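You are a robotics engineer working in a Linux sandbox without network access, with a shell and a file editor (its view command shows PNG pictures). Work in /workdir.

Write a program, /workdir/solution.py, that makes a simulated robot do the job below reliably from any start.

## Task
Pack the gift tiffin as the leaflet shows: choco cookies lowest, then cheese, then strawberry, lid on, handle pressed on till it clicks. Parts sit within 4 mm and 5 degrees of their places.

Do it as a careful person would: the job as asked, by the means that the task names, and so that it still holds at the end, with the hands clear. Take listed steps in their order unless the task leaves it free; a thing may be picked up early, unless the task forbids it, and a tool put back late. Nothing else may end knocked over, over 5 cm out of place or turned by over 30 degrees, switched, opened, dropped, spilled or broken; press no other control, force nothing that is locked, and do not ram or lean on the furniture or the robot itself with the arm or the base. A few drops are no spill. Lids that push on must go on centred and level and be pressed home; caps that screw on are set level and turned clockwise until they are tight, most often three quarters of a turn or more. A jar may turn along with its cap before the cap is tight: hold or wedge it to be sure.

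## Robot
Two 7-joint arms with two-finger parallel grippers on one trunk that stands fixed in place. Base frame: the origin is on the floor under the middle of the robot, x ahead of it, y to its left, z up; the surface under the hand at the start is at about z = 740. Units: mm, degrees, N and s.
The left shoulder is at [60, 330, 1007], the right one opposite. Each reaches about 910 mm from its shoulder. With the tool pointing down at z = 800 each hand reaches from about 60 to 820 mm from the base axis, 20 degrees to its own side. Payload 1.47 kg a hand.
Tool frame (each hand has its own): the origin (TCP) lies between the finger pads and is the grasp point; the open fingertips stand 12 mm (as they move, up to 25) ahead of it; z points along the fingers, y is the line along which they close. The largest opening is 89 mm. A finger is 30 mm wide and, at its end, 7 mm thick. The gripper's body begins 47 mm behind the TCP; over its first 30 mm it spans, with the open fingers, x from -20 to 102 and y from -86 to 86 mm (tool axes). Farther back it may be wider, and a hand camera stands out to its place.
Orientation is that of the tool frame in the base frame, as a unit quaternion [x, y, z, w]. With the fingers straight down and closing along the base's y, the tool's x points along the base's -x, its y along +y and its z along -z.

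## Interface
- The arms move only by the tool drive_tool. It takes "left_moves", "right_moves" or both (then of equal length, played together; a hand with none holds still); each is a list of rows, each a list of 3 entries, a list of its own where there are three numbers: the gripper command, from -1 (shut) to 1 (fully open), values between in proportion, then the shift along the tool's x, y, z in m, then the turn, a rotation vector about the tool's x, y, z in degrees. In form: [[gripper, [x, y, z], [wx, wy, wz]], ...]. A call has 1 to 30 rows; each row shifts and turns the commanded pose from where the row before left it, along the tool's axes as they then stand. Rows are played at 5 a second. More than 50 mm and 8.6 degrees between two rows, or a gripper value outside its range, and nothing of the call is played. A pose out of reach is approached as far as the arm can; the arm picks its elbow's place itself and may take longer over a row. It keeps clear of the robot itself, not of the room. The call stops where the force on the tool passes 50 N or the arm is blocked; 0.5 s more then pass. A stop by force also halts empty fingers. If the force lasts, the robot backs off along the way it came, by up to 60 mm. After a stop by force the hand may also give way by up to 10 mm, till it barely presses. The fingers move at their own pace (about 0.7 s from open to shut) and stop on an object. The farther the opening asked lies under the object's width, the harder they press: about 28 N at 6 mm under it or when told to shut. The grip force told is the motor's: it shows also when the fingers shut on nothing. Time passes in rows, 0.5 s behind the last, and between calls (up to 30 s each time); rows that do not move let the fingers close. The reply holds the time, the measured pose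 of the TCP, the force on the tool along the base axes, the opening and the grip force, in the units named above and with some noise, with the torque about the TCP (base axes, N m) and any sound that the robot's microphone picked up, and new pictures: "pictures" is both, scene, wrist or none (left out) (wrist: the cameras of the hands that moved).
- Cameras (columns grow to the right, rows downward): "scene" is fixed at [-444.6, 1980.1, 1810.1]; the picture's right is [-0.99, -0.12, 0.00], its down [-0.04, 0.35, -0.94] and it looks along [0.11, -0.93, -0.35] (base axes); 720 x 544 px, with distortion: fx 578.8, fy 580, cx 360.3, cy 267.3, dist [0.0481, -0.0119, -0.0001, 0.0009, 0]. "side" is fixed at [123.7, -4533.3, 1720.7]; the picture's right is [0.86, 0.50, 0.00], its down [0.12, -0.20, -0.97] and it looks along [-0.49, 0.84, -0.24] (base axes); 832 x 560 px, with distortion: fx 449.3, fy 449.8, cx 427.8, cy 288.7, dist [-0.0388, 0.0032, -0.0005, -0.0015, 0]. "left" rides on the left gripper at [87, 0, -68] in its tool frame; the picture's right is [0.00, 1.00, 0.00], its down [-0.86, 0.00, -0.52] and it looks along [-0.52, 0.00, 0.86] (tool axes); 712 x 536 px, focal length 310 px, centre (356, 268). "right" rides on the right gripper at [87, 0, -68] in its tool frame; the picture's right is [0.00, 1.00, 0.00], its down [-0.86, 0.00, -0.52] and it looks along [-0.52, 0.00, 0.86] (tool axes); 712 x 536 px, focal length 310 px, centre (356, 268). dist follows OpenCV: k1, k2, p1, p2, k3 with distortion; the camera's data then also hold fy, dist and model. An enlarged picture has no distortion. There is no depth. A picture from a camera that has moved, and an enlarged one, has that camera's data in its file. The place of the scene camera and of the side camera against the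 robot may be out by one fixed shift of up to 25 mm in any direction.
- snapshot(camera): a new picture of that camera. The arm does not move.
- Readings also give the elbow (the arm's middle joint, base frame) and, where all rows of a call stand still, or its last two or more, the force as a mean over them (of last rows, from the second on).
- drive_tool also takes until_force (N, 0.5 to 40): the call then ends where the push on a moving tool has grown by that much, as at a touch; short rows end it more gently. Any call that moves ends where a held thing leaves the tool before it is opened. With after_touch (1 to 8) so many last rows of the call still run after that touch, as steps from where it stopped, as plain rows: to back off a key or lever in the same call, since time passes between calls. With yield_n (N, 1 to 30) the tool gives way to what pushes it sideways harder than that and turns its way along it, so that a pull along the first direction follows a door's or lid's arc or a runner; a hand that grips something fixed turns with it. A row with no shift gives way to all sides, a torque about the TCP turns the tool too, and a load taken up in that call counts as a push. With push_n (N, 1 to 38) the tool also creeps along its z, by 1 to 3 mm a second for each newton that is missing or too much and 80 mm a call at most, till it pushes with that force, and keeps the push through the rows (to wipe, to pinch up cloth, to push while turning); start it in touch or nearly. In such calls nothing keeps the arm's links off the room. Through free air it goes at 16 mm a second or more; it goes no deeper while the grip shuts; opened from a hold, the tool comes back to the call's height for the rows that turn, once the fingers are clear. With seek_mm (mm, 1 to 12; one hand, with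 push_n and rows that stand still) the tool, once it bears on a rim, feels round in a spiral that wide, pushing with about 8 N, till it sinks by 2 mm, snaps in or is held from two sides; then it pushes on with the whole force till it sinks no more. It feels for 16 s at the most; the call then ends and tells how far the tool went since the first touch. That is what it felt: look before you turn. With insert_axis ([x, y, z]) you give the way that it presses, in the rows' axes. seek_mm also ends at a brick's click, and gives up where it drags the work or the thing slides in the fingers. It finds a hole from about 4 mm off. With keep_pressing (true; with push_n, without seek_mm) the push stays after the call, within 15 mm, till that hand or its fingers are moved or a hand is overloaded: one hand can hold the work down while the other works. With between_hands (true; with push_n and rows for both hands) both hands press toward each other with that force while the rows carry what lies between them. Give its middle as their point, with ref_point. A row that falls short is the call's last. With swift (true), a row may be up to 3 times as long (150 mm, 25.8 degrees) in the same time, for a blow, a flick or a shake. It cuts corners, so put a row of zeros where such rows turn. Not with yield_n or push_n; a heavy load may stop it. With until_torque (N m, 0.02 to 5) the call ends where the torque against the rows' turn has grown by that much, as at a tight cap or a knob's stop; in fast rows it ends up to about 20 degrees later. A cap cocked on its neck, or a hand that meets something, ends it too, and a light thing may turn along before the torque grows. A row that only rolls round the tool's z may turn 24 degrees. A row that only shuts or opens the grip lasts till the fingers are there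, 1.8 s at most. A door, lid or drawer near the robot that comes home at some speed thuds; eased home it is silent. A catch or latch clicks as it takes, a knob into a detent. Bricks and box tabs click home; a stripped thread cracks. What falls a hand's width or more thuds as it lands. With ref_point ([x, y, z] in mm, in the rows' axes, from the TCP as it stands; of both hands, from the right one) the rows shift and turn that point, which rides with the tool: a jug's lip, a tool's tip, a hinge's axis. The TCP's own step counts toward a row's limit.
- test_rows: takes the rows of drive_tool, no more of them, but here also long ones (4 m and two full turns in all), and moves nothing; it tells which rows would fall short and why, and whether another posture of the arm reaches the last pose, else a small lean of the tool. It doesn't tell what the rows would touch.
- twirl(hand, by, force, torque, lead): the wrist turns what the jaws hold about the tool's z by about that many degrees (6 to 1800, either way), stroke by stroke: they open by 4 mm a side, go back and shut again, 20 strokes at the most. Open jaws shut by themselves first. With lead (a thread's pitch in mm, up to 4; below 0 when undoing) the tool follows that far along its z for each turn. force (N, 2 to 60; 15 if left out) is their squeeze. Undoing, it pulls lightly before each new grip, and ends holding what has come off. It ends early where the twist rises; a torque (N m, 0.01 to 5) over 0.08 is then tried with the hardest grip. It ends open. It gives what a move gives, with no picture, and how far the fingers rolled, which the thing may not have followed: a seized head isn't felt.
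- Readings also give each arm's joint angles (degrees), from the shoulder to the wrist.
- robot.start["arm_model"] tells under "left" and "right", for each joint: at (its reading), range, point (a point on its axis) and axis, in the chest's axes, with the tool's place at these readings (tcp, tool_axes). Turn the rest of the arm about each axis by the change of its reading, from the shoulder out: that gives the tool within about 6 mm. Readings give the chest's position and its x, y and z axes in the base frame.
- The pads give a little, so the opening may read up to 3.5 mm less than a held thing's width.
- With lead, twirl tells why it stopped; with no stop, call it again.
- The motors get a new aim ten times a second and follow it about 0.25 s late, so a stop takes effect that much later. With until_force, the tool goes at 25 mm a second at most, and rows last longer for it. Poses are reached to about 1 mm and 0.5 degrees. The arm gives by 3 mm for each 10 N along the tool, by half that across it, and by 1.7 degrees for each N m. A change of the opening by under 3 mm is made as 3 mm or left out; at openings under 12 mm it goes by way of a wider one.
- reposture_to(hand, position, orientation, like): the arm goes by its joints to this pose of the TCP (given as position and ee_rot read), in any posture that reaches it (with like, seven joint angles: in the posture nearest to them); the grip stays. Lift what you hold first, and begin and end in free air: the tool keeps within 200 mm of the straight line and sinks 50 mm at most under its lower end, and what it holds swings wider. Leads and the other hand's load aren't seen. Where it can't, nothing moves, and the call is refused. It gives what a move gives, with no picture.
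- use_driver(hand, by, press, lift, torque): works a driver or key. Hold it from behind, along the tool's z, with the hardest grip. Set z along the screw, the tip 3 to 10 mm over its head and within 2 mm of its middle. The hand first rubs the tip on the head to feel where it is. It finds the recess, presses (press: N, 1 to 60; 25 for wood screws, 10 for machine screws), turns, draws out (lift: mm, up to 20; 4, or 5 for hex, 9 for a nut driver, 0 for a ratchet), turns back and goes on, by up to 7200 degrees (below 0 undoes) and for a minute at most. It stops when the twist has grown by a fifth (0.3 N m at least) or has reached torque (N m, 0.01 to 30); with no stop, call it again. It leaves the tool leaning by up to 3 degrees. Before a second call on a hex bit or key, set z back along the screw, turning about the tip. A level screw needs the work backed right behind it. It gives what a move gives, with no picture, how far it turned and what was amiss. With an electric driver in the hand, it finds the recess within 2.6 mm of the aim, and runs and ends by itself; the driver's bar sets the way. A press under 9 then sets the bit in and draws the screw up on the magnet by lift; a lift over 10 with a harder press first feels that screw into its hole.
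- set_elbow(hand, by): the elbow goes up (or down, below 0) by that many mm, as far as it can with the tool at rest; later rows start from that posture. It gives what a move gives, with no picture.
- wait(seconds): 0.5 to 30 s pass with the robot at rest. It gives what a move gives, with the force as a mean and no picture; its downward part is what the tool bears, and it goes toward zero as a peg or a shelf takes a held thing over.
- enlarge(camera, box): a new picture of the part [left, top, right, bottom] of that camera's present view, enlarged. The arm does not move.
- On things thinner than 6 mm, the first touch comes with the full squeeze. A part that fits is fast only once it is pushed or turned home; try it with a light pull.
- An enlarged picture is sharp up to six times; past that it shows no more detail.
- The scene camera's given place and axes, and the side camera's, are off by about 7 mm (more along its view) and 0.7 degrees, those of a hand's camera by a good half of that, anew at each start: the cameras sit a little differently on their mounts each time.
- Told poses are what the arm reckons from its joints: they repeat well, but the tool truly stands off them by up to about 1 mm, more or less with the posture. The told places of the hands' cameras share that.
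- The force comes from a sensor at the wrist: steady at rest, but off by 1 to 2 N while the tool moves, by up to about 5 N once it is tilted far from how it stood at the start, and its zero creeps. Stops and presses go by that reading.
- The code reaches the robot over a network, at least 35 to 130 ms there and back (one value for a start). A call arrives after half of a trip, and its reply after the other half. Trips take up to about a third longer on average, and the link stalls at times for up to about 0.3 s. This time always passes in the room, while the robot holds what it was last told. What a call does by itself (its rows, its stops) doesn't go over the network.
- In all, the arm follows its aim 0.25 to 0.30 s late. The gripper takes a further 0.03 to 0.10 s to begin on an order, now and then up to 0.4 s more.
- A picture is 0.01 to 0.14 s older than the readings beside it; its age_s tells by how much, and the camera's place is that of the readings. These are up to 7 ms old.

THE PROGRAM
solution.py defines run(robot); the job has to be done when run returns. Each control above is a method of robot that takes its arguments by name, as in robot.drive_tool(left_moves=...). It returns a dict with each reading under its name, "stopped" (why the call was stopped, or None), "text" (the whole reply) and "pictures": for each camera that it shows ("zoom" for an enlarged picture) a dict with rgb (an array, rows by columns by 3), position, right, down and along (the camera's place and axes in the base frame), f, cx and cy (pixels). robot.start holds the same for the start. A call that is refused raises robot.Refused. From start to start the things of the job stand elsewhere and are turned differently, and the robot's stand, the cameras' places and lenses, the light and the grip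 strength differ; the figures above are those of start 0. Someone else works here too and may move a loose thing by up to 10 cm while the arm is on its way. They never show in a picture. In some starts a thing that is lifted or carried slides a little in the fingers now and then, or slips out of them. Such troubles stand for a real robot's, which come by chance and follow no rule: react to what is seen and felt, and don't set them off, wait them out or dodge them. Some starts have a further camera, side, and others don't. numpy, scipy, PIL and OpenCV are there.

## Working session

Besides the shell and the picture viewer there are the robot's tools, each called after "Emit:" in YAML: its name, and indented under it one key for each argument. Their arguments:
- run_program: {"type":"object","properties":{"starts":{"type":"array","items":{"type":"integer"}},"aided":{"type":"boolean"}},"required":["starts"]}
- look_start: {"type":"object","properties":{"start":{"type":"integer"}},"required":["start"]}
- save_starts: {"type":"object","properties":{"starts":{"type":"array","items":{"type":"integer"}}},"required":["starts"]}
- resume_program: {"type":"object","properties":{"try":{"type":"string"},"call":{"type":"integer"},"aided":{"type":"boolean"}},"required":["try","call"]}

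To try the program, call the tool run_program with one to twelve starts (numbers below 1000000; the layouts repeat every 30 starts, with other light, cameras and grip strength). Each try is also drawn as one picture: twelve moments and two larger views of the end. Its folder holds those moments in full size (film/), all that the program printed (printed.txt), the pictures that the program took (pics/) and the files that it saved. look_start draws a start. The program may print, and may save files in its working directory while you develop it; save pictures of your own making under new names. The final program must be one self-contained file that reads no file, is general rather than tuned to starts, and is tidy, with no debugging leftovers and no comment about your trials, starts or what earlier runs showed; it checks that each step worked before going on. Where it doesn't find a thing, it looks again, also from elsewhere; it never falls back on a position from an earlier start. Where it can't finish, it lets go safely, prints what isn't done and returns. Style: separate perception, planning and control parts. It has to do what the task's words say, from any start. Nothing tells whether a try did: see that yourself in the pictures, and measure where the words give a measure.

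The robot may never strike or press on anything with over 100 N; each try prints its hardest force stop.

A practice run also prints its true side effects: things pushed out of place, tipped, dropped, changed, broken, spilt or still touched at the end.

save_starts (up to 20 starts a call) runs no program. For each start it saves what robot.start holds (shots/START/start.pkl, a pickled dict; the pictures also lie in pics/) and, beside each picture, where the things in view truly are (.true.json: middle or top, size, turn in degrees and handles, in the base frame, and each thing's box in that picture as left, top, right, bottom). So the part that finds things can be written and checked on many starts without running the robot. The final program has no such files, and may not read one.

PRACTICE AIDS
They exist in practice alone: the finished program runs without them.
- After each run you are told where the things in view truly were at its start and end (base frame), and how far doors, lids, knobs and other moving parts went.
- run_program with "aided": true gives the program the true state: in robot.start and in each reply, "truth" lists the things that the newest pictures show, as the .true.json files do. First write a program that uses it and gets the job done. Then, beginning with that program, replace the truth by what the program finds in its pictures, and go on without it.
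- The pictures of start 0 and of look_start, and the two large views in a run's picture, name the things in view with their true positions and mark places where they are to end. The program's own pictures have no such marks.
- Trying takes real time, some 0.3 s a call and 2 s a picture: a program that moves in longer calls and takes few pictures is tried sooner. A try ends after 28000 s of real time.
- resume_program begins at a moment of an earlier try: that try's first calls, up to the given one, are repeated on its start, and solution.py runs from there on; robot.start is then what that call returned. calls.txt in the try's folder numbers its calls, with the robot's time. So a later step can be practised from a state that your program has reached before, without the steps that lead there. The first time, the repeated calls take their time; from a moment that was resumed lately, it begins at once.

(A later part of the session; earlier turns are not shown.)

```bash
cd /workdir/dev; cat src/3_perception.py
```

```text
# ======================================================================================
# Perception
# ======================================================================================

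COLOUR_AXES = np.array([[1 / 3, 1 / 3, 1 / 3], [2, -2, 0], [0, 2, -2]], np.float32)
ON_LEVEL = (20, 20, 0, 0, 0, 20)    # leeway of a pose: shifts, then turns
ANYHOW = (10, 10, 10, 15, 15, 15)
TWISTED = (3, 1, 3, 5, 8, 10)


class View:
    """A picture of a hand camera. mount is the camera's true pose in its tool."""

    def __init__(self, picture, hand, opening, mount, cast=0):
        self.hand, self.rgb = hand, picture['rgb']
        told = np.eye(4)
        told[:3] = np.array([picture[key] for key in ('right', 'down', 'along', 'position')]).T
        self.tool = told @ inverse(CAMERA_IN_TOOL)
        self.pose = self.tool @ mount
        self.focal, self.middle = picture['f'], np.array([picture['cx'], picture['cy']]) - 0.5
        smooth = cv2.GaussianBlur(self.rgb.astype(np.float32), (0, 0), 0.7)
        self.colours = np.log(smooth + 12) @ COLOUR_AXES.T - np.float32(cast)
        self.open = np.pad(np.ones(np.subtract(self.rgb.shape[:2], 6), np.uint8), 3)
        self.hide_boxes(self.tool, [*finger_boxes(opening), PALM_BOX])

    @property
    def eye(self):
        return self.pose[:3, 3]

    def project(self, points):
        local = (points - self.eye) @ self.pose[:3, :3]
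        return self.middle + self.focal * local[..., :2] / np.maximum(local[..., 2:], 5)

    def hide(self, points):
        """Marks what lies behind a convex body as out of sight."""
        hull = cv2.convexHull(self.project(points).round().astype(np.int32))
        cv2.fillConvexPoly(self.open, hull, 0)
        cv2.polylines(self.open, [hull], True, 0, 6)

    def hide_boxes(self, pose, boxes):
        for box in boxes:
            self.hide(transform(pose, np.array(list(itertools.product(*box.T)))))

    def read(self, points):
        """The colours at a 2-d array of points, and whether these are in sight."""
        pixels = self.project(points).astype(np.float32)
        return (cv2.remap(self.colours, pixels, None, cv2.INTER_LINEAR, None, cv2.BORDER_REPLICATE),
                cv2.remap(self.open, pixels, None, cv2.INTER_NEAREST) > 0)

    def share_in_sight(self, points):
        return self.read(points[None])[1].mean()

    def worth(self, points):
        """How well points on the table are seen: best from close by and from straight above."""
        way = self.eye - points
        return (300 * way[..., 2] / (way ** 2).sum(axis=-1)) ** 2


# ---- Calibration ----------------------------------------------------------------------

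def meeting_depths(baselines, first, second):
    """How far along two unit rays they pass closest to each other."""
    cos = (first * second).sum(axis=1)
    a, b = (baselines * first).sum(axis=1), (baselines * second).sum(axis=1)
    return np.array([a - cos * b, cos * a - b]) / (1 - cos ** 2 + 1e-9)


def match_features(views):
    """Spots seen in two views: the two views' numbers and the two rays in camera axes."""
    sift, spots, matches = cv2.SIFT_create(1500, contrastThreshold=0.015), [], []
    for view in views:
        keys, looks = sift.detectAndCompute(cv2.cvtColor(view.rgb, cv2.COLOR_RGB2GRAY), view.open)
        pixels = cv2.KeyPoint_convert(keys) - 0.25 - view.middle
        spots.append((unit(np.c_[pixels, np.full(len(keys), view.focal)]), unit(np.sqrt(looks))))
    for i, j in itertools.combinations(range(len(views)), 2):
        likeness = spots[i][1] @ spots[j][1].T
        partner = likeness.argmax(axis=1)
        runner_up, best = np.sort(likeness, axis=1)[:, -2:].T
        first, second = spots[i][0], spots[j][0][partner]
        a, b = first @ views[i].pose[:3, :3].T, second @ views[j].pose[:3, :3].T
        baseline = views[j].eye - views[i].eye
        depths = meeting_depths(baseline, a, b)
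        good = ((likeness.argmax(axis=0)[partner] == np.arange(len(partner)))
                & (1 - best < 0.7 * (1 - runner_up))
                & (np.abs((unit(np.cross(baseline, a)) * b).sum(axis=1)) < 0.04)
                & (depths.min(axis=0) > 150) & (depths.max(axis=0) < 2000))
        matches += [(i, j, p, q) for p, q in zip(first[good], second[good])]
    if len(matches) < 100:
        raise Trouble('the hand cameras show too little to be calibrated')
    return [np.array(column) for column in zip(*matches)]


def adjust_mounts(mounts, views, matches, play):
    """The mounts, within about play of these, that make the views agree; and their shared spots."""
    i, j, first, second = matches
    leeway = np.repeat([(play, 0.4)] * len(mounts) + [(0.5, 0.05)] * len(views), 3, axis=1)

    def corrected(unknowns):
        fixes = [make_pose(row[:3], row[3:]) for row in unknowns.reshape(-1, 6) * leeway]
        return {hand: fix @ mounts[hand] for hand, fix in zip(mounts, fixes)}, fixes[len(mounts):]

    def rays(unknowns):
        cameras, fixes = corrected(unknowns)
        poses = np.array([view.tool @ cameras[view.hand] @ fix for view, fix in zip(views, fixes)])
        a = np.einsum('nij,nj->ni', poses[i, :3, :3], first)
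        b = np.einsum('nij,nj->ni', poses[j, :3, :3], second)
        baselines = poses[j, :3, 3] - poses[i, :3, 3]
        normal_a, normal_b = np.cross(baselines, a), np.cross(baselines, b)
        miss = (normal_a * b).sum(axis=1) / np.sqrt((normal_a ** 2 + normal_b ** 2).sum(axis=1))
        spots = poses[i, :3, 3] + a * meeting_depths(baselines, a, b)[0][:, None]
        return miss * views[0].focal, spots

    def residuals(unknowns, tolerance):
        miss = rays(unknowns)[0] / tolerance
        return np.r_[np.sign(miss) * np.sqrt(np.log1p(miss ** 2)) * tolerance / 0.4, unknowns]

    unknowns = np.zeros(leeway.size)
    for tolerance in (2.4, 0.6):
        unknowns = least_squares(residuals, unknowns, args=(tolerance,), max_nfev=15).x
    miss, spots = rays(unknowns)
    return corrected(unknowns)[0], spots[np.abs(miss) < 0.8]


def trim_mount(mount, views):
    """Shifts a camera's mount so that the open finger pads show where they are."""
    views = [copy(view) for view in views]
    for view in views:
        view.pose, view.open = mount, np.ones_like(view.open)
    fits = [fit_shape(PAD_EDGES, views, shift(*guess), (3, 3, 3, 0, 0, 0), reach=3)
            for guess in itertools.product((-4, 0, 4), repeat=3)]
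    best = max(fits, key=lambda fit: fit.main - 0.02 * np.linalg.norm(fit.pose[:3, 3]))
    return inverse(best.pose) @ mount


def calibrate(views):
    """The mount of each hand's camera, and the spots that several views show."""
    matches, told = match_features(views), {view.hand: CAMERA_IN_TOOL for view in views}
    mounts = {hand: trim_mount(mount, [view for view in views if view.hand == hand])
              for hand, mount in adjust_mounts(told, views, matches, 4)[0].items()}
    return adjust_mounts(mounts, views, matches, 0.15)


def colour_cast(views):
    """How a camera's colours are off, going by the table's."""
    grid = np.mgrid[250:650:10, -300:600:10, TABLE:TABLE + 1].T[0]
    hues = np.vstack([colours[in_sight] for colours, in_sight in (view.read(grid) for view in views)])
    return np.r_[0, np.clip(np.median(hues, axis=0)[1:] - TABLE_HUE, -0.25, 0.25)]


# ---- Fitting outlines -----------------------------------------------------------------

@dataclass
class Fit:
    """A measured pose, with the shares of the main outline and of the details that showed."""
    pose: np.ndarray
    main: float
    details: float
    in_sight: float
    hue_error: float

    @property
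    def score(self):
        return self.main + self.details

    @property
    def good(self):
        return (min(self.main, self.details) > 0.42 and self.score > 1.05 and self.in_sight > 0.3
                and self.hue_error < 0.3)


def trace_edges(view, outline, reach):
    """Seeks the nearest strong edge within reach across each point of a placed outline."""
    sight = view.eye - outline[:, PLACE]
    across = unit(np.cross(outline[:, TANGENT], sight))
    points = outline[:, PLACE] + outline[:, BAR] * across
    grain = max(0.3, np.linalg.norm(sight, axis=1).mean() / view.focal)
    reach = max(reach, 1.5 * grain)
    steps = np.arange(-np.ceil(2 * reach / grain) - 2, np.ceil(2 * reach / grain) + 3) * grain / 2
    colours, in_sight = view.read(points[:, None] + steps[:, None] * across[:, None])
    slope = 8 * ndimage.gaussian_filter1d(colours, 1.5, axis=1, order=1)
    wanted = outline[:, COLOUR]
    strength = np.where(wanted.any(axis=1)[:, None], np.einsum('nsc,nc->ns', slope, wanted),
                        np.linalg.norm(slope, axis=2))
    left, peak, right = strength[:, :-2], strength[:, 1:-1], strength[:, 2:]
    is_peak = (peak >= left) & (peak > right) & (peak > 0) & in_sight[:, 1:-1]
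    merit = is_peak * np.sqrt(np.abs(peak)) * np.exp(-(steps[1:-1] / reach) ** 2)
    best = np.arange(len(points)), merit.argmax(axis=1)
    bend = np.maximum(2 * peak - left - right, 1e-6)
    offsets = steps[1:-1][best[1]] + np.clip(((right - left) / bend)[best], -1, 1) * grain / 4
    facing = (np.cross(across, outline[:, TANGENT]) * outline[:, OUTWARD]).sum(axis=1) > -0.65
    seen = in_sight[:, len(steps) // 2] & facing
    trust = seen * is_peak[best] * np.tanh(np.maximum(peak[best] - 0.02, 0) / 0.13)
    return points, across, offsets, trust, seen, np.full(len(points), grain)


def fit_shape(shape, views, guess, leeway=ON_LEVEL, axes=None, reach=6.0):
    """Pulls a shape from a guessed pose onto the edges in the views. leeway counts in axes."""
    axes = make_pose(guess[:3, 3]) if axes is None else axes
    held, leeway = inverse(axes) @ guess, np.maximum(leeway, 1e-3)
    change, pose = np.zeros(6), guess
    bare = ~np.concatenate([shape.hidden_from(transform(inverse(guess), view.eye)) for view in views])
    for width in (reach, reach, reach / 2, 2, 1.2, 1.2):
        outline = placed(pose, shape.outline)
        traced = zip(*(trace_edges(view, outline, width) for view in views))
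        points, across, offsets, trust, seen, grain = map(np.concatenate, traced)
        trust, seen = trust * bare, seen & bare
        levers, normals = transform(inverse(axes), points), across @ axes[:3, :3]
        effect = np.c_[normals, np.radians(np.cross(levers, normals))]
        step = np.zeros(6)
        for tolerance in (width, width / 2, width / 3):
            miss = (offsets - effect @ step) / np.maximum(tolerance, grain / 2)
            weighted = effect.T * trust / (1 + miss ** 2) ** 2 / (0.5 + grain ** 2)
            step = np.linalg.solve(weighted @ effect + np.diag(leeway ** -2.0),
                                   weighted @ offsets - change / leeway ** 2)
        change += step
        pose = axes @ make_pose(change[:3], change[3:]) @ held
    support = trust * np.exp(-((offsets - effect @ step) / (0.8 + 0.6 * grain)) ** 2)
    is_main = np.tile(np.arange(len(outline)) < len(shape.main), len(views))
    main, details = (support[part].sum() / max(seen[part].sum(), 8) for part in (is_main, ~is_main))
    inside = (0.72 * points[is_main] + 0.28 * points[is_main].mean(axis=0)).reshape(len(views), 1, -1, 3)
    hues = np.vstack([colours[in_sight][:, 1:] for colours, in_sight in map(View.read, views, inside)])
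    hue_error = np.linalg.norm(np.median(hues, axis=0) - shape.hue) if len(hues) else np.inf
    return Fit(pose, main, details if seen[~is_main].sum() >= 8 else main, seen[is_main].mean(),
               hue_error)


def best_fit(shape, views, guesses, leeway=ON_LEVEL, axes=None, hops=0):
    """The best fit from several guesses and then from so many random hops around the best."""
    best = max((fit_shape(shape, views, guess, leeway, axes) for guess in guesses),
               key=lambda fit: fit.score)
    for number, hop in enumerate(np.random.default_rng(0).normal(size=(hops, 6))):
        hop *= np.multiply(leeway, 0.7 if number % 2 else 0.25)
        about = make_pose(best.pose[:3, 3]) if axes is None else axes
        guess = about @ make_pose(hop[:3], hop[3:]) @ inverse(about) @ best.pose
        best = max(best, fit_shape(shape, views, guess, leeway, axes), key=lambda fit: fit.score)
    return best


# ---- Searching ------------------------------------------------------------------------

def edge_map(views, low, high, z, cell):
    """Colour slopes along x and along y on a level plane, as the views see it together."""
    grid = np.stack(np.meshgrid(*(np.arange(a, b, cell) for a, b in zip(low, high)), [z],
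                                indexing='ij'), axis=-1)[:, :, 0]
    total, weights = 0, 0.02
    for view in views:
        colours, in_sight = view.read(grid)
        slopes = np.array(np.gradient(colours, axis=(0, 1)))
        size = np.sqrt((slopes ** 2).sum(axis=(0, 3)))
        weight = in_sight * view.worth(grid)
        total, weights = total + slopes * (weight / (size + 0.04))[..., None], weights + weight
    return (total / weights[..., None]).astype(np.float32)


def spot_shape(shape, views, low, high, stances, count):
    """The likeliest poses of a shape within a rectangle of the table, in any of the stances."""
    cell = 1.5 if shape.hue == TIN.hue else 2.5
    half = int((np.linalg.norm(shape.main[:, :2], axis=1).max() + 10) / cell)
    scores, kinds, poses = [], [], []
    for stance in stances:
        slopes = edge_map(views, np.subtract(low, half * cell), np.add(high, half * cell),
                          TABLE + transform(stance, shape.middle)[2], cell)
        for yaw in shape.main_yaws:
            outline = placed(spin(yaw * Z) @ stance, shape.main)
            across = np.cross(outline[:, TANGENT], Z)[:, :2]
            rows, columns = np.rint((outline[:, :2] + outline[:, BAR] * across) / cell).T.astype(int)
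            pattern = np.zeros((2, 2 * half + 1, 2 * half + 1, 3), np.float32)
            pattern[:, half + rows, half + columns] = across.T[..., None] * outline[:, COLOUR]
            scores.append(sum(cv2.matchTemplate(*two, cv2.TM_CCORR) for two in zip(slopes, pattern)))
            kinds.append(make_pose((*low, TABLE), yaw * Z) @ stance)
    score, kind = np.max(scores, axis=0), np.argmax(scores, axis=0)
    for _ in range(count):
        row, column = map(int, np.unravel_index(score.argmax(), score.shape))
        poses.append(shift(cell * row, cell * column) @ kinds[kind[row, column]])
        cv2.circle(score, (column, row), int(45 / cell), -1e3, -1)
    return poses


def best_views(views, points, count=3):
    merits = [view.share_in_sight(points) ** 3 * view.worth(points.mean(axis=0)) for view in views]
    return [views[k] for k in np.argsort(merits)[::-1][:count] if merits[k] >= 0.15 * max(merits)]


def fit_level(shape, views, guess):
    rough = fit_shape(shape, views, guess)
    if rough.main < 0.25 or rough.hue_error > 0.4:
        return rough
    return best_fit(shape, views, [guess @ make_pose(slide * X, yaw * Z) for yaw in shape.detail_yaws
                                   for slide in ((-9, 0, 9) if shape is HANDLE else (0,))])


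def fit_lying(shape, views, guess):
    guesses = [guess @ spin(side * X) @ make_pose(slide * X, (a, 0, b)) for side, slide, a, b
               in itertools.product((0, 180), (-9, 0, 9), (-8, 8), (-8, 8))]
    return best_fit(shape, views, guesses, ANYHOW, hops=20)


def fit_leaning(shape, views, guess):
    """First the rim, leaning any way, then the turn of the details about its axis."""
    middle = make_pose(shape.middle)
    rim = Shape(colourless(placed(inverse(middle), shape.main)), shape.hue)
    guesses = [guess @ middle @ make_pose((x, y, 0), rotation(yaw * Z) @ (20 * X)) for x, y, yaw
               in itertools.product((-7, 0, 7), (-7, 0, 7), range(0, 360, 60))]
    pose = best_fit(rim, views, guesses, ANYHOW, hops=30).pose @ inverse(middle)
    if pose[2, 3] < TABLE + 2 and tilt_of(pose) < 4:
        return fit_level(shape, views, shift(*pose[:2, 3], TABLE))
    return best_fit(shape, views, [pose @ spin(yaw * Z) for yaw in shape.detail_yaws], ANYHOW, hops=20)


def find_shape(shape, views, low, high, count, dropped=False):
    """Good fits of a shape within a rectangle, the best first. A dropped one may lean on others."""
    searches = {fit_level: [STANDING if shape is HANDLE else np.eye(4)]}
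    if shape is HANDLE:
        searches[fit_lying] = [shift(z=level) @ LYING for level in (0, 8, 16)]
    elif dropped and shape in (TIN, LID):
        searches[fit_leaning] = [shift(z=level) for level in (5, 15, 30, 45)]
    fits = [(fitter(shape, best_views(views, transform(guess, shape.points)), guess), fitter)
            for fitter, stances in searches.items()
            for guess in spot_shape(shape, views, low, high, stances, count)]
    fits.sort(key=lambda pair: 0.1 * (pair[1] is fit_leaning) - pair[0].score)
    return [fit for fit, _ in fits if fit.good]


def find_leaflet(spots):
    """Points all over the leaflet, from the spots that lie on a board which leans back."""
    lean, width, height = 0.58, 430, 265
    spots = spots[(spots[:, 2] > TABLE + 30) & (spots[:, 2] < TABLE + height) & (spots[:, 0] > 400)]
    best = np.zeros((0, 2)), 0
    for yaw in np.arange(-45, 45, 0.5):
        local = (spots - TABLE * Z) @ rotation(yaw * Z)
        foot = local[:, 0] - lean * local[:, 2]
        counts, limits = np.histogram(foot, np.arange(300, 1200, 4))
        on_board = np.abs(foot - limits[counts.argmax()] - 2) < 4
        if on_board.sum() > len(best[0]):
            best = np.c_[foot, local[:, 1]][on_board], yaw
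    if len(best[0]) < 30:
        return np.zeros((0, 3))
    foot, (right, left) = best[0][:, 0].mean(), np.percentile(best[0][:, 1], (1, 99))
    y, z = np.mgrid[min(right, left - width + 20):max(left, right + width - 20):10, 0:height + 6:10]
    board = np.c_[foot + lean * z.ravel(), y.ravel(), z.ravel()]
    return transform(make_pose(TABLE * Z, best[1] * Z), board)


def measure_held(shape, views, expected):
    """The fit of a part in the fingers of the first view's hand, with its pose in that tool."""
    leeway = np.array({TIN: (0.3, 0, 5, 0.1, 8, 3), LID: (5, 0, 4, 0.1, 8, 0),
                       HANDLE: (6, 0.1, 5, 6, 8, 0.3)}.get(shape, (5, 0, 4, 0, 0, 0)))
    if shape in COOKIES.values():
        shape = replace(shape, main=colourless(shape.main))
    elif len(views) > 1:
        shape = Shape(colourless(shape.outline), shape.hue, core=shape.core)
    tool = views[0].tool
    pads = tool @ shift(y=expected[1, 3], z=14)
    unmoved = fit_shape(shape, views, tool @ expected, leeway / 4, pads, 2)
    slid = best_fit(shape, views, [tool @ expected], leeway, pads, hops=30)
    fit = slid if slid.main > 0.55 and slid.score > unmoved.score + 0.1 else unmoved
    if fit.score < 1:
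        fit = best_fit(shape, views, [tool @ expected], np.maximum(leeway, TWISTED), pads, hops=40)
    fit.pose = inverse(tool) @ fit.pose
    return fit


def came_along(shape, view, held, left_at):
    """Whether a part shows in the fingers rather than where they were to leave it."""
    along, behind = (fit_shape(shape, [view], pose, (1, 1, 1, 0, 0, 0), reach=2)
                     for pose in (view.tool @ held, left_at))
    return along.score > max(behind.score, 1.0)


def measure_rods(shape, views, pose):
    """The frame's own pose, from that of the tin or lid on top, which has some play on it."""
    bars = Shape(shape.details[shape.details[:, BAR][:, 0] > 0], shape.hue, core=shape.core)
    fits = [fit_shape(bars, views, pose @ shift(*guess), (1, 1, 0, 0, 0, 1), reach=2)
            for guess in itertools.product((-1.2, 0, 1.2), repeat=2)]
    return max(fits, key=lambda fit: fit.main - 0.02 * distance(fit.pose, pose))


def anchor(view, carrier):
    """Shifts a far view so that it shows the carrier's rods where they stand."""
    guesses = [shift(*side * view.pose[:2, 0]) @ carrier.pose for side in (-2.5, 0, 2.5)]
    fit = max((measure_rods(carrier.shape, [view], guess) for guess in guesses),
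              key=lambda fit: fit.main - 0.02 * distance(fit.pose, carrier.pose))
    if fit.main > 0.4:
        view.pose = make_pose(carrier.place - fit.pose[:3, 3]) @ view.pose


# ---- What stands where ----------------------------------------------------------------

WORK_AREA = (150, -520), (860, 880)
STRAY = 130


@dataclass(eq=False)
class Thing:
    name: str
    shape: Shape
    pose: np.ndarray = None
    sure: bool = True
    pressed: bool = False
    misses: int = 0

    @property
    def place(self):
        return self.pose[:3, 3]

    @property
    def points(self):
        return transform(self.pose, self.shape.points)

    def apart_from(self, other):
        return np.linalg.norm((self.place - other.place)[:2])


class Scene:
    """The things on the table. The carrier is known by whatever is uppermost on it."""

    def __init__(self):
        self.carrier = Thing('carrier', FRAME, sure=False)
        self.tins = [Thing('tin', TIN) for _ in COOKIES]
        self.cookies = [Thing(f'{name} cookies', shape) for name, shape in COOKIES.items()]
        self.lid, self.handle = Thing('lid', LID), Thing('handle', HANDLE)
        self.rest = Thing('handle rest', REST)
        self.on_table = [self.carrier, *self.tins, *self.cookies, self.lid, self.handle, self.rest]
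        self.leaflet = np.zeros((0, 3))
        self.table = None    # two corners of the part of its top that things were seen to stand on
        self.tins_packed = 0

    def packing_order(self):
        return [*itertools.chain(*zip(self.tins, self.cookies)), self.lid, self.handle]

    def seat_of(self, part):
        """The pose in which a part ends on the carrier as it stands."""
        top_tin = tin_level(self.tins_packed - 1)
        height = {TIN: top_tin + TIN_PITCH, LID: top_tin + TIN_HEIGHT - LID_PLUG,
                  HANDLE: ROD_TOP - SOCKET_DEPTH + HANDLE_LEG}.get(part.shape, top_tin + TIN_FLOOR)
        return make_pose((*self.carrier.place[:2], TABLE + height), heading(self.carrier.pose[:, 0]) * Z)

    def carrier_with(self, part):
        """The carrier as it will look with a part in its seat."""
        if part.shape is TIN:
            return replace(self.carrier, shape=STACKS[self.tins_packed])
        return replace(self.carrier, shape=LIDDED_STACK if part.shape is LID else self.carrier.shape)

    def note_packed(self, part):
        self.on_table.remove(part)
        self.carrier.shape = self.carrier_with(part).shape
        self.tins_packed += part.shape is TIN

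    def known(self):
        return [thing for thing in self.on_table if thing.pose is not None]

    def obstacles(self, but=None):
        return np.vstack([self.leaflet, transform(self.carrier.pose, RODS),
                          *(thing.points for thing in self.known() if thing is not but)])

    def locate(self, thing, views, anywhere=False):
        """Seeks a thing around its last place, or anywhere; tells whether it was found."""
        low, high = WORK_AREA if anywhere else (thing.place[:2] - STRAY, thing.place[:2] + STRAY)
        alike = [transform(other.pose, other.shape.middle) for other in self.known()
                 if other.pose is not thing.pose and other.shape.hue == thing.shape.hue]
        dropped = anywhere and thing.pose is not None
        for fit in find_shape(thing.shape, views, low, high, 2 + len(alike), dropped):
            middle = transform(fit.pose, thing.shape.middle)
            if all(np.hypot(*(middle - other)[:2]) > 70 or middle[2] > other[2] + 10 for other in alike):
                thing.pose = fit.pose
                return True
        return False

    def locate_in_seat(self, part, view):
        """Seeks a part at its seat, after measuring the carrier, which may have shifted with it."""
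        loaded = self.carrier_with(part)
        if self.follow(loaded, [view]):
            frame = measure_rods(loaded.shape, [view], loaded.pose)
            if frame.main > 0.5:
                self.carrier.pose = frame.pose
        fit = best_fit(part.shape, [view], [self.seat_of(part)], (5, 5, 1, 1, 1, 5), hops=8)
        if fit.good:
            part.pose = fit.pose
        return fit.good

    def follow(self, thing, views):
        """Measures a thing anew, also if it has been moved; tells whether it was seen."""
        leeway = (10, 10, 1, 1, 1, 10) if thing.shape is HANDLE else ON_LEVEL
        fit = fit_shape(thing.shape, views, thing.pose, leeway)
        if fit.good and fit.score > 1.3 and fit.details > 0.55:
            thing.pose = fit.pose
            return True
        return self.locate(thing, views)

    def refresh(self, views, but=None):
        """Notices things in plain sight that no longer stand where they did."""
        for thing in self.known():
            plain = [view for view in views
                     if view.share_in_sight(thing.points) > 0.9 and view.worth(thing.place) > 0.2]
            if plain and thing is not but:
                fit = fit_shape(thing.shape, plain, thing.pose)
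                if (not fit.good or distance(fit.pose, thing.pose) > 5) and self.locate(thing, plain):
                    thing.sure = thing not in (self.carrier, self.handle)
```

```bash
cd /workdir/dev; cat src/4_planning.py src/5_control.py
```

```text
# ======================================================================================
# Planning
# ======================================================================================

HANDS = ('left', 'right')
SIDES = {'left': 1, 'right': -1}
SHOULDERS = {'left': np.array([60.0, 330, 1007]), 'right': np.array([60.0, -330, 1007])}
ARM_BASES = np.vstack([arc(70, (*shoulder[:2], 1070), step=10)[:, PLACE]
                       for shoulder in SHOULDERS.values()])
WRIST_BEHIND, WRIST_ASIDE, WRIST_RANGE, ROLL_RANGE = 247, 76, (115, 638), 155
FINGERS_DOWN = spin(180 * X)
LIFT = 70


def other_hand(hand):
    return HANDS[1 - HANDS.index(hand)]


def hand_pose(place, yaw, lean=(0, 0, 0)):
    """Fingers down with the camera standing out toward yaw, then leant by a turn."""
    return make_pose(place, lean) @ spin(yaw * Z) @ FINGERS_DOWN


def yaw_and_lean(pose):
    lean = turn_between(-Z, pose[:3, 2])
    return heading(rotation(-lean) @ pose[:3, 0]), lean


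def wrist_roll(hand, pose):
    return wrap(yaw_and_lean(pose)[0] - heading(pose[:3, 3] - SHOULDERS[hand]))


def stretch(hand, pose):
    """The distance from the shoulder to the wrist."""
    x, y, z = transform(inverse(pose), SHOULDERS[hand])
    return np.hypot(np.hypot(x, y) - WRIST_ASIDE, z + WRIST_BEHIND)


def upright_posture(hand, pose):
    """Rough joint angles for a pose, with the elbow straight up."""
    arm = transform(pose, -WRIST_BEHIND * Z) - SHOULDERS[hand]
    return np.array([-SIDES[hand] * heading(arm), 0, 0, 110, 0, 75,
                     SIDES[hand] * wrist_roll(hand, pose)])


def in_reach(hand, pose):
    return (pose[2, 2] < -0.75 and abs(wrist_roll(hand, pose)) < ROLL_RANGE
            and WRIST_RANGE[0] < stretch(hand, pose)
            and stretch(hand, shift(z=LIFT) @ pose) < WRIST_RANGE[1])


def drawn_in(hand, pose):
    """A pose in free air, moved toward the shoulder as far as it takes to reach it."""
    inward = unit((SHOULDERS[hand] - pose[:3, 3]) * (1, 1, 0))
    for _ in range(100):
        if stretch(hand, pose) > WRIST_RANGE[1] - 8:
            pose = make_pose(4 * inward) @ pose
    return pose


def at_height(pose, z):
    return shift(z=z - pose[2, 3]) @ pose


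def clearance(pose, opening, obstacles):
    """The room between the obstacles and the hand on its way along its fingers to a pose."""
    local = transform(inverse(pose), obstacles)
    local = local[np.abs(local[:, :2]).max(axis=1) < 170, None]
    low, high = np.vstack([finger_boxes(opening), BODY_BOXES]).transpose(1, 0, 2)
    return np.maximum(low - 1000 * Z - local, local - high).max(axis=2).min(initial=50)


SURVEY = [
    {'left': hand_pose((430, 450, 1100), -90), 'right': hand_pose((430, -60, 1100), 100)},
    {'left': hand_pose((540, 450, 1100), 0, -28 * Y), 'right': hand_pose((540, -50, 1100), 0, -28 * Y)},
    {'left': hand_pose((430, 400, 1100), 90), 'right': hand_pose((430, -170, 1100), -90)},
    {'left': hand_pose((480, 380, 1070), 0, -30 * X), 'right': hand_pose((480, -230, 1070), 0, 30 * X)},
    {'left': hand_pose((400, 330, 1080), 0), 'right': hand_pose((400, -150, 1080), 0)}]
PARKED = {'left': hand_pose((380, 560, 1100), 35), 'right': hand_pose((400, -540, 1080), -90, 45 * X)}
LOOKOUTS = [(430, 250), (430, -200), (430, 620), (620, 330), (620, -150), (300, 50)]
HANDOVER = make_pose((440, -90, 1010), -22 * Z)
GRIP_END = 29


def lookout(hand, place):
    """A pose from which the camera looks straight down on the table around a place."""
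    yaw = heading(np.subtract(place[:2], SHOULDERS[hand][:2]))
    camera = make_pose((max(place[0], 380), place[1], 1150), (yaw - 90) * Z) @ FINGERS_DOWN
    return drawn_in(hand, camera @ inverse(CAMERA_IN_TOOL))


def viewpoints(hand, present, carrier, load):
    """Two poses, the nearer first, with the camera above either side of the carrier."""
    aside = shift(x=-42, y=50 if len(load) and load[:, 1].mean() > 0 else -50)
    outward = heading(carrier.place - SHOULDERS[hand])
    roll = heading(carrier.pose[:, 1]) + heading((aside @ CAMERA_IN_TOOL)[:, 3]) - outward
    rolls = np.clip(wrap(roll + np.array([0, 180])), -145, 145)
    middle = (*carrier.place[:2], 1030 + 0.2 * carrier.shape.middle[2])
    return [drawn_in(hand, hand_pose(middle, outward + roll) @ aside)
            for roll in rolls[np.argsort(np.abs(rolls - wrist_roll(hand, present)))]]


def watch_post(carrier):
    """A pose of the right hand from which it sees the carrier from the side."""
    x, y = carrier.place[:2]
    return hand_pose(((x + 400) / 2, np.clip(y - 360, -540, 0), 1080), -90, 45 * X)


def broadside(pose, scene):
    """The left hand's pose over the carrier, turned till the watch post sees the handle's side."""
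    about = make_pose(scene.carrier.place)
    sight = unit((about - watch_post(scene.carrier))[:2, 3])
    for turn in sorted(range(-90, 91, 5), key=abs):
        turned = about @ spin(turn * Z) @ inverse(about) @ pose
        if (abs(turned[:2, 0] @ sight) < 0.82 and in_reach('left', at_height(turned, 930))
                and clearance(turned, FULL_OPENING, scene.leaflet) > 10):
            return turned
    return pose


@dataclass
class Grip:
    """Openings: for coming down on a part, as asked to hold it, as read then, to let it go."""
    ready: float
    hold: float
    width: tuple
    release: float


def grip_for(shape):
    grips = {TIN: Grip(26, 0, (2, 9), 16), LID: Grip(44, 0, (16, 25), 34),
             HANDLE: Grip(30, 0, (9, 22), 30)}
    return grips.get(shape, Grip(70, COOKIE_WIDTH - 3.5, (50.8, 57), COOKIE_WIDTH + 1.3))


def handle_grasp(handle, along, roll, depth):
    """A grasp of the handle's grip. At roll 0 the fingers point the way of the legs."""
    return handle @ make_pose(along * X, roll * X) @ shift(z=fingertip(18) - depth) @ FINGERS_DOWN


def grip_grasps(handle, places):
    """Grasps from above, at places along the handle's grip."""
    depth = 11 if tilt_of(handle) < 45 else 5.5
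    return [handle_grasp(pose, along, np.degrees(np.arctan2(-pose[2, 1], pose[2, 2])), depth)
            for pose, along in itertools.product((handle, handle @ spin(180 * Z)), places)]


def socket_grasps(handle):
    """Grasps of the sockets of a handle that lies on its side."""
    return [pose @ make_pose((ROD_OFFSET, 0, 11 - HANDLE_LEG), np.copysign(90, -pose[2, 1]) * X)
            @ hand_pose((fingertip(12) - 2) * Z, yaw)
            for pose, yaw in itertools.product((handle, handle @ spin(180 * Z)), (90, 270))]


def wall_grasps(tin, turns):
    """Grasps of a tin's wall, at turns from the middle between its ears."""
    wall = shift(y=TIN_WALL, z=TIN_HEIGHT - 27 + fingertip(5))
    return [tin @ spin((side + turn) * Z) @ wall @ spin(flip * Z) @ FINGERS_DOWN
            for side, flip, turn in itertools.product((0, 180), (0, 180), turns)]


def upright_grasps(thing):
    """The poses in which a hand could take a thing up, in groups from best to makeshift."""
    if thing.shape is TIN:
        return [wall_grasps(thing.pose, [0]), wall_grasps(thing.pose, range(-50, 51, 20))]
    if thing.shape is HANDLE:
        return [grip_grasps(thing.pose, [0]), grip_grasps(thing.pose, range(-36, 37, 9)),
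                socket_grasps(thing.pose)]
    height = 17.5 + fingertip(20) if thing.shape is LID else 7 + fingertip(COOKIE_WIDTH)
    return [[thing.pose @ hand_pose(height * Z, yaw) for yaw in range(0, 360, 10)]]


def leaning_grasps(thing):
    """The same with the fingers leaning about the line between their tips, to reach farther."""
    tip = fingertip(grip_for(thing.shape).hold)
    return [[pose @ make_pose((tip - lean / 4.5) * Z, sign * lean * Y) @ shift(z=-tip)
             for pose, sign in itertools.product(poses, (1, -1))]
            for lean in (8, 16, 24, 32) for poses in upright_grasps(thing)]


def handover_grasps(handle):
    return [grip_grasps(handle.pose, (-GRIP_END, GRIP_END))]


def choose(hand, poses, opening, obstacles, least=2.0):
    """Of the poses within reach, the one with the most room and the easiest posture."""
    obstacles, rated = np.vstack([obstacles, ARM_BASES]), []
    for pose in poses:
        room = clearance(pose, opening, obstacles) if in_reach(hand, pose) else -np.inf
        if room >= least:
            strain = 4 * (wrist_roll(hand, pose) / 100) ** 2 + max(0, 145 - stretch(hand, pose))
            rated.append((min(room, 25) - strain, pose))
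    return max(rated, key=lambda pair: pair[0])[1] if rated else None


def choose_grasp(hand, thing, scene, grasps):
    for poses in grasps(thing):
        grasp = choose(hand, poses, grip_for(thing.shape).ready, scene.obstacles(but=thing))
        if grasp is not None:
            return grasp
    return None


def seatings(part, held, scene):
    """The poses of the hand that bring a part, held so, to its seat."""
    if part.shape in COOKIES.values():    # the fingers have to stay upright to fit into the tin
        if tilt_of(FINGERS_DOWN @ held) > 4:
            return []
        x, _, z = transform(held, COOKIE_HEIGHT / 2 * Z)
        held = shift(np.clip(x, -4, 4), 0, z + COOKIE_HEIGHT / 2) @ FINGERS_DOWN
    yaws = range(0, 360, 180 if part.shape in (TIN, HANDLE) else 3)
    return [scene.seat_of(part) @ spin(yaw * Z) @ inverse(held) for yaw in yaws]


def choose_seating(hand, part, held, scene):
    if part.shape is HANDLE and hand == 'right':    # that hand has to watch from the side
        return None
    poses = [pose for pose in seatings(part, held, scene) if in_reach(hand, at_height(pose, 930))]
    return choose(hand, poses, grip_for(part.shape).release, scene.obstacles(but=scene.carrier), 6)


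def choose_taker(part, scene):
    """The hand that is to take a part up, and its kind of grasps: best one that can seat it."""
    lying = part.shape is HANDLE and tilt_of(part.pose) > 45
    if lying and choose_grasp('right', part, scene, handover_grasps) is not None:
        return 'right', handover_grasps
    for grasps in (upright_grasps, leaning_grasps):
        options = {hand: choose_grasp(hand, part, scene, grasps) for hand in HANDS}
        seats = {hand: choose_seating(hand, part, inverse(grasp) @ part.pose, scene)
                 for hand, grasp in options.items() if grasp is not None}
        if seats:
            return min(seats, key=lambda hand: seats[hand] is None), grasps
    raise Trouble(f'no hand could get at the {part.name}')


def choose_touch(part, scene):
    """The pose in which the left hand's shut fingers just meet the top of a part."""
    top = {LID: LID_HEIGHT, HANDLE: GRIP_RADIUS}.get(part.shape, COOKIE_TOP)
    turns = range(0, 360, 180 if part.shape is HANDLE else 5)
    poses = [hand_pose(part.place + (top + fingertip(0)) * Z, heading(part.pose[:, 0]) + turn)
             for turn in turns]
    pose = choose('left', poses, 0, scene.obstacles(but=part))
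    if pose is None:
        raise Trouble(f'the top of the {part.name} was out of reach')
    return pose


def is_seated(part, scene, slack=3.8):
    error = inverse(scene.seat_of(part)) @ part.pose
    yaw = wrap(2 * heading(error[:, 0])) / 2 if part.shape in (TIN, HANDLE) else 0
    return np.linalg.norm(error[:3, 3]) < slack and np.hypot(tilt_of(error), yaw) < 1.2 * slack


def nearest_turned(poses, reference):
    return max(poses, key=lambda pose: np.trace(pose[:3, :3].T @ reference[:3, :3]))


def choose_laydown(hand, part, held, scene, taker):
    """The pose in which to set a part down on a free spot where the taker can grasp it."""
    obstacles = scene.obstacles()
    spots = np.mgrid[280:681:20, -400:701:20].reshape(2, -1).T
    spans = np.array([np.linalg.norm(spots - SHOULDERS[name][:2], axis=1) for name in (hand, taker)])
    spots = spots[(spans.max(axis=0) < 630) & (spans.min(axis=0) > 270)]
    room = np.array([np.linalg.norm(obstacles[:, :2] - spot, axis=1).min() for spot in spots])
    room = np.c_[room, spots - scene.table[0], scene.table[1] - spots].min(axis=1)
    merit = np.minimum(room, 130) - 0.02 * np.linalg.norm(spots - (450, 0), axis=1)
    stances = [STANDING, LYING, LYING @ spin(180 * Z)] if part.shape is HANDLE else [np.eye(4)]
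    resting = min(stances, key=lambda stance: (stance @ inverse(held))[2, 2])
    footprint = transform(resting, part.shape.points)[:, :2]
    middle = (footprint.min(axis=0) + footprint.max(axis=0)) / 2
    for k in np.argsort(-merit)[:40]:
        if room[k] < np.linalg.norm(footprint - middle, axis=1).max() + 8:
            continue
        lying = [make_pose((*spots[k], TABLE), yaw * Z) @ shift(*-middle) @ resting
                 for yaw in range(0, 360, 20)]
        best = choose(hand, [pose @ inverse(held) for pose in lying], grip_for(part.shape).ready,
                      obstacles, 8)
        if best is not None:
            grasps = handover_grasps if tilt_of(resting) > 45 else upright_grasps
            if choose_grasp(taker, replace(part, pose=best @ held), scene, grasps) is not None:
                return best
    raise Trouble(f'there is no free spot for the {part.name}')


def suits_handover(held):
    """Whether the handle is held at an end of its grip, so that a second hand has room."""
    return abs(held[0, 0]) > 0.9 and abs(inverse(held)[0, 3]) > GRIP_END - 12


def plan_handover(held):
    """Poses of the right hand, which holds the handle from its side, and of the taking left."""
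    if held[2, 1] < 0:
        held = held @ spin(180 * Z)
    giver = inverse(held) @ shift(z=20)
    roll = np.degrees(np.arctan2(giver[1, 2], -giver[2, 2]))
    taker_roll = min(0.0, roll - 88)
    handle = HANDOVER @ spin(-(0.62 * roll + 0.38 * taker_roll) * X)
    along = giver[0, 3] - 39 * np.sign(giver[0, 3])
    return handle @ inverse(held), handle_grasp(handle, along, taker_roll, 11)


def travel_height(pose, load):
    """The height of the TCP at which the hand and its load pass over all that is on the table."""
    if not len(load):
        return TABLE + ROD_TOP + 84
    return TABLE + ROD_TOP + 22 - (np.vstack([load, 25 * Z]) @ pose[2, :3]).min()


def track(hand, start, goal, roll, step):
    """Poses from start to goal along which the wrist rolls on from roll without passing its end."""
    (_, lean), (_, goal_lean) = yaw_and_lean(start), yaw_and_lean(goal)
    roll += wrap(wrist_roll(hand, start) - roll)
    goal_roll = wrist_roll(hand, goal)
    if abs(wrap(goal_roll - roll)) < 15:
        goal_roll = roll + wrap(goal_roll - roll)
    first, last = np.r_[start[:3, 3], lean, roll], np.r_[goal[:3, 3], goal_lean, goal_roll]
    for count in itertools.count(max(1, int(np.ceil(distance(start, goal) / step)))):
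        poses = [hand_pose(row[:3], heading(row[:3] - SHOULDERS[hand]) + row[6], row[3:6])
                 for row in np.linspace(first, last, count + 1)]
        if all(np.linalg.norm(turn_of(inverse(a) @ b)) < 8.4 for a, b in itertools.pairwise(poses)):
            return poses[1:], goal_roll


def has_room(pose, load, obstacles):
    points = transform(pose, load)
    tall = obstacles[obstacles[:, 2] > points[:, 2].min() - 12]
    return (points[:, 2].min() > TABLE + 40 and clearance(pose, 55, tall) > 20
            and cdist(points[::3, :2], tall[:, :2]).min(initial=100) > 22)


def low_leg(hand, start, goal, load, scene):
    """The pose nearest to a goal to which a load gets without rising, so that it can't fall far."""
    obstacles = np.vstack([scene.obstacles(), ARM_BASES])
    for place in np.linspace(goal[:3, 3], start[:3, 3], int(distance(start, goal) / 15) + 2):
        stop = at_height(make_pose(place, turn_of(goal)), start[2, 3])
        poses = track(hand, start, stop, wrist_roll(hand, start), 20)[0]
        if all(has_room(pose, load, obstacles) for pose in reversed(poses)):
            return stop
    return start


def plan_route(hand, start, goal, load, scene):
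    """Waypoints to a goal: up, over everything on the table, and down. A load goes up late."""
    if len(load) and start[2, 3] < travel_height(start, load) - 30:
        start = low_leg(hand, start, goal, load, scene)
        if distance(at_height(start, goal[2, 3]), goal) < 1:
            return [start, goal]
    height = max(travel_height(pose, load) for pose in (start, goal))
    between = track(hand, start, goal, wrist_roll(hand, start), 30)[0][1:-1]
    if any(clearance(at_height(pose, height - 45), FULL_OPENING, scene.leaflet) < 30 for pose in between):
        height += scene.leaflet[:, 2].max() - TABLE - ROD_TOP
    aloft = [drawn_in(hand, at_height(pose, max(height, pose[2, 3]))) for pose in (start, goal)]
    return [start, *aloft, goal]


# ======================================================================================
# Control
# ======================================================================================

class Rig:
    """The two arms with their grippers and cameras."""

    def __init__(self, robot):
        self.robot, self.reading = robot, robot.start
        self.aim = {hand: self.pose(hand) for hand in HANDS}
        self.asked = dict.fromkeys(HANDS, FULL_OPENING)
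        self.mounts = dict.fromkeys(HANDS, CAMERA_IN_TOOL)
        self.casts = dict.fromkeys(HANDS, 0)
        self.clicks = 0

    def pose(self, hand):
        turn = Rotation.from_quat(self.reading[f'{hand}_ee_rot']).as_rotvec(degrees=True)
        return make_pose(self.reading[f'{hand}_position'], turn)

    def joints(self, hand):
        return self.reading[f'{hand}_joint angles']

    def opening(self, hand):
        return self.reading[f'{hand}_grip_width']

    def force(self, hand):
        return np.array(self.reading[f'{hand}_wrist_force'])

    def call(self, control, **arguments):
        try:
            return getattr(self.robot, control)(**arguments)
        except self.robot.Refused as refusal:
            raise Trouble(f'the robot refused a call: {refusal}') from refusal

    def act(self, control, **arguments):
        self.reading = self.call(control, **arguments)
        for line in self.reading['text'].splitlines():
            if line.startswith('heard'):
                self.clicks += line.count('snap') + line.count('click')

    def correct_aim(self, hand, free):
        """Keeps the aim in step with the robot's own; tells whether the hand fell short of it."""
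        error, push = inverse(self.aim[hand]) @ self.pose(hand), abs(self.force(hand)[2])
        gap = np.linalg.norm(error[:3, 3])
        short = gap > 12 + push or np.linalg.norm(turn_of(error)) > 5
        share = 1 if self.reading['stopped'] or short or (gap > 5 and push < 3) else 0.3 * free
        self.aim[hand] = self.aim[hand] @ make_pose(share * error[:3, 3], share * turn_of(error))
        return short

    def play(self, tracks, **options):
        """Drives the hands through poses, one for each row. Tells whether a touch ended it."""
        length = max(map(len, tracks.values()))
        for begin in range(0, length, 30):
            rows = {}
            for hand, poses in tracks.items():
                poses = (poses + poses[-1:] * length)[begin:min(begin + 30, length)]
                steps = [inverse(a) @ b for a, b in itertools.pairwise([self.aim[hand], *poses])]
                order = float(2 * self.asked[hand] / FULL_OPENING - 1)
                rows[f'{hand}_moves'] = [[order, (step[:3, 3] / 1000).round(6).tolist(),
                                          turn_of(step).round(4).tolist()] for step in steps]
                self.aim[hand] = poses[-1]
            self.act('drive_tool', **rows, **options)
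            stopped = self.reading['stopped']
            short = any([self.correct_aim(hand, free=not options) for hand in tracks])
            if stopped and 'as much as was asked' in stopped:
                return True
            if stopped or short:
                raise Trouble(stopped or 'an arm fell short of its goal')
        return False

    def glide(self, routes, step=40.0, **options):
        """Moves hands through their lists of waypoints and lets them come to rest."""
        tracks = {}
        for hand, waypoints in routes.items():
            roll = SIDES[hand] * self.joints(hand)[6]
            tracks[hand] = []
            for start, goal in itertools.pairwise([self.aim[hand], *waypoints]):
                if not np.allclose(start, goal, atol=1e-3):
                    poses, roll = track(hand, start, goal, roll, step)
                    tracks[hand] += poses
            tracks[hand] += waypoints[-1:] * 2
        return self.play(tracks, **options)

    def feel(self, hand, *waypoints, force=5.0, step=5.0):
        """Moves a hand slowly and stops at a touch; tells whether there was one."""
        return self.glide({hand: waypoints}, step, until_force=force)

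    def grip(self, hand, opening):
        before, self.asked[hand] = self.opening(hand), opening
        for _ in range(3):
            self.play({hand: [self.aim[hand]] * 4})
            if abs(self.opening(hand) - before) > 1:
                break

    def press(self, hand, force):
        """Pushes down from a touch, bit by bit, up to a force or a click, and eases off again."""
        clicks, touch = self.clicks, self.pose(hand)
        for _ in range(24):
            sideways, missing = self.force(hand)[:2], force - self.force(hand)[2]
            if missing < 1.5 or self.clicks > clicks or distance(self.pose(hand), touch) > 9:
                break
            goal = shift(*0.4 * sideways, -np.clip(0.35 * missing, 0.6, 2)) @ self.aim[hand]
            self.play({hand: [goal] * 3}, until_force=20)
        self.glide({hand: [self.pose(hand)]}, 3)

    def seek(self, hand):
        """Feels round under a light push till what the hand holds sinks onto its pegs."""
        rows = {f'{hand}_moves': [[-1, [0, 0, 0], [0, 0, 0]]] * 5}
        self.act('drive_tool', **rows, push_n=10, seek_mm=4,
                 insert_axis=(-self.aim[hand][2, :3]).tolist())
        self.aim[hand] = self.pose(hand)

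    def unwind(self, hand, limit):
        """Brings the elbow back up where it has swung round the shoulder by more than a limit."""
        pose = self.aim[hand]
        if abs(self.joints(hand)[0] - upright_posture(hand, pose)[0]) < limit:
            return
        aloft = drawn_in(hand, at_height(pose, max(1060, pose[2, 3])))
        self.glide({hand: [aloft]})
        with suppress(Trouble):
            self.act('reposture_to', hand=hand, position=aloft[:3, 3].tolist(),
                     orientation=Rotation.from_matrix(aloft[:3, :3]).as_quat().tolist(),
                     like=upright_posture(hand, aloft).tolist())
        self.aim[hand] = self.pose(hand)
        self.glide({hand: [pose]})

    def picture(self, hand):
        return self.call('snapshot', camera=hand)['pictures'][hand]

    def view(self, picture, hand):
        return View(picture, hand, self.opening(hand), self.mounts[hand], self.casts[hand])

    def look(self, hand, at=None):
        """A view from a hand's camera: the whole picture, or enlarged around some points."""
        if at is None:
            picture = self.picture(hand)
        else:
            whole = self.robot.start['pictures'][hand]
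            size = np.array(whole['rgb'].shape[1::-1])
            local = transform(inverse(self.pose(hand) @ self.mounts[hand]), at)
            pixels = size / 2 + whole['f'] * local[:, :2] / local[:, 2:]
            half = size / 2 * np.clip(1.25 * (np.ptp(pixels, axis=0) / size).max(), 0.17, 0.9)
            middle = np.clip((pixels.min(axis=0) + pixels.max(axis=0)) / 2, half, size - half)
            box = np.r_[middle - half, middle + half].astype(int).tolist()
            picture = self.call('enlarge', camera=hand, box=box)['pictures']['zoom']
        return self.view(picture, hand)
```

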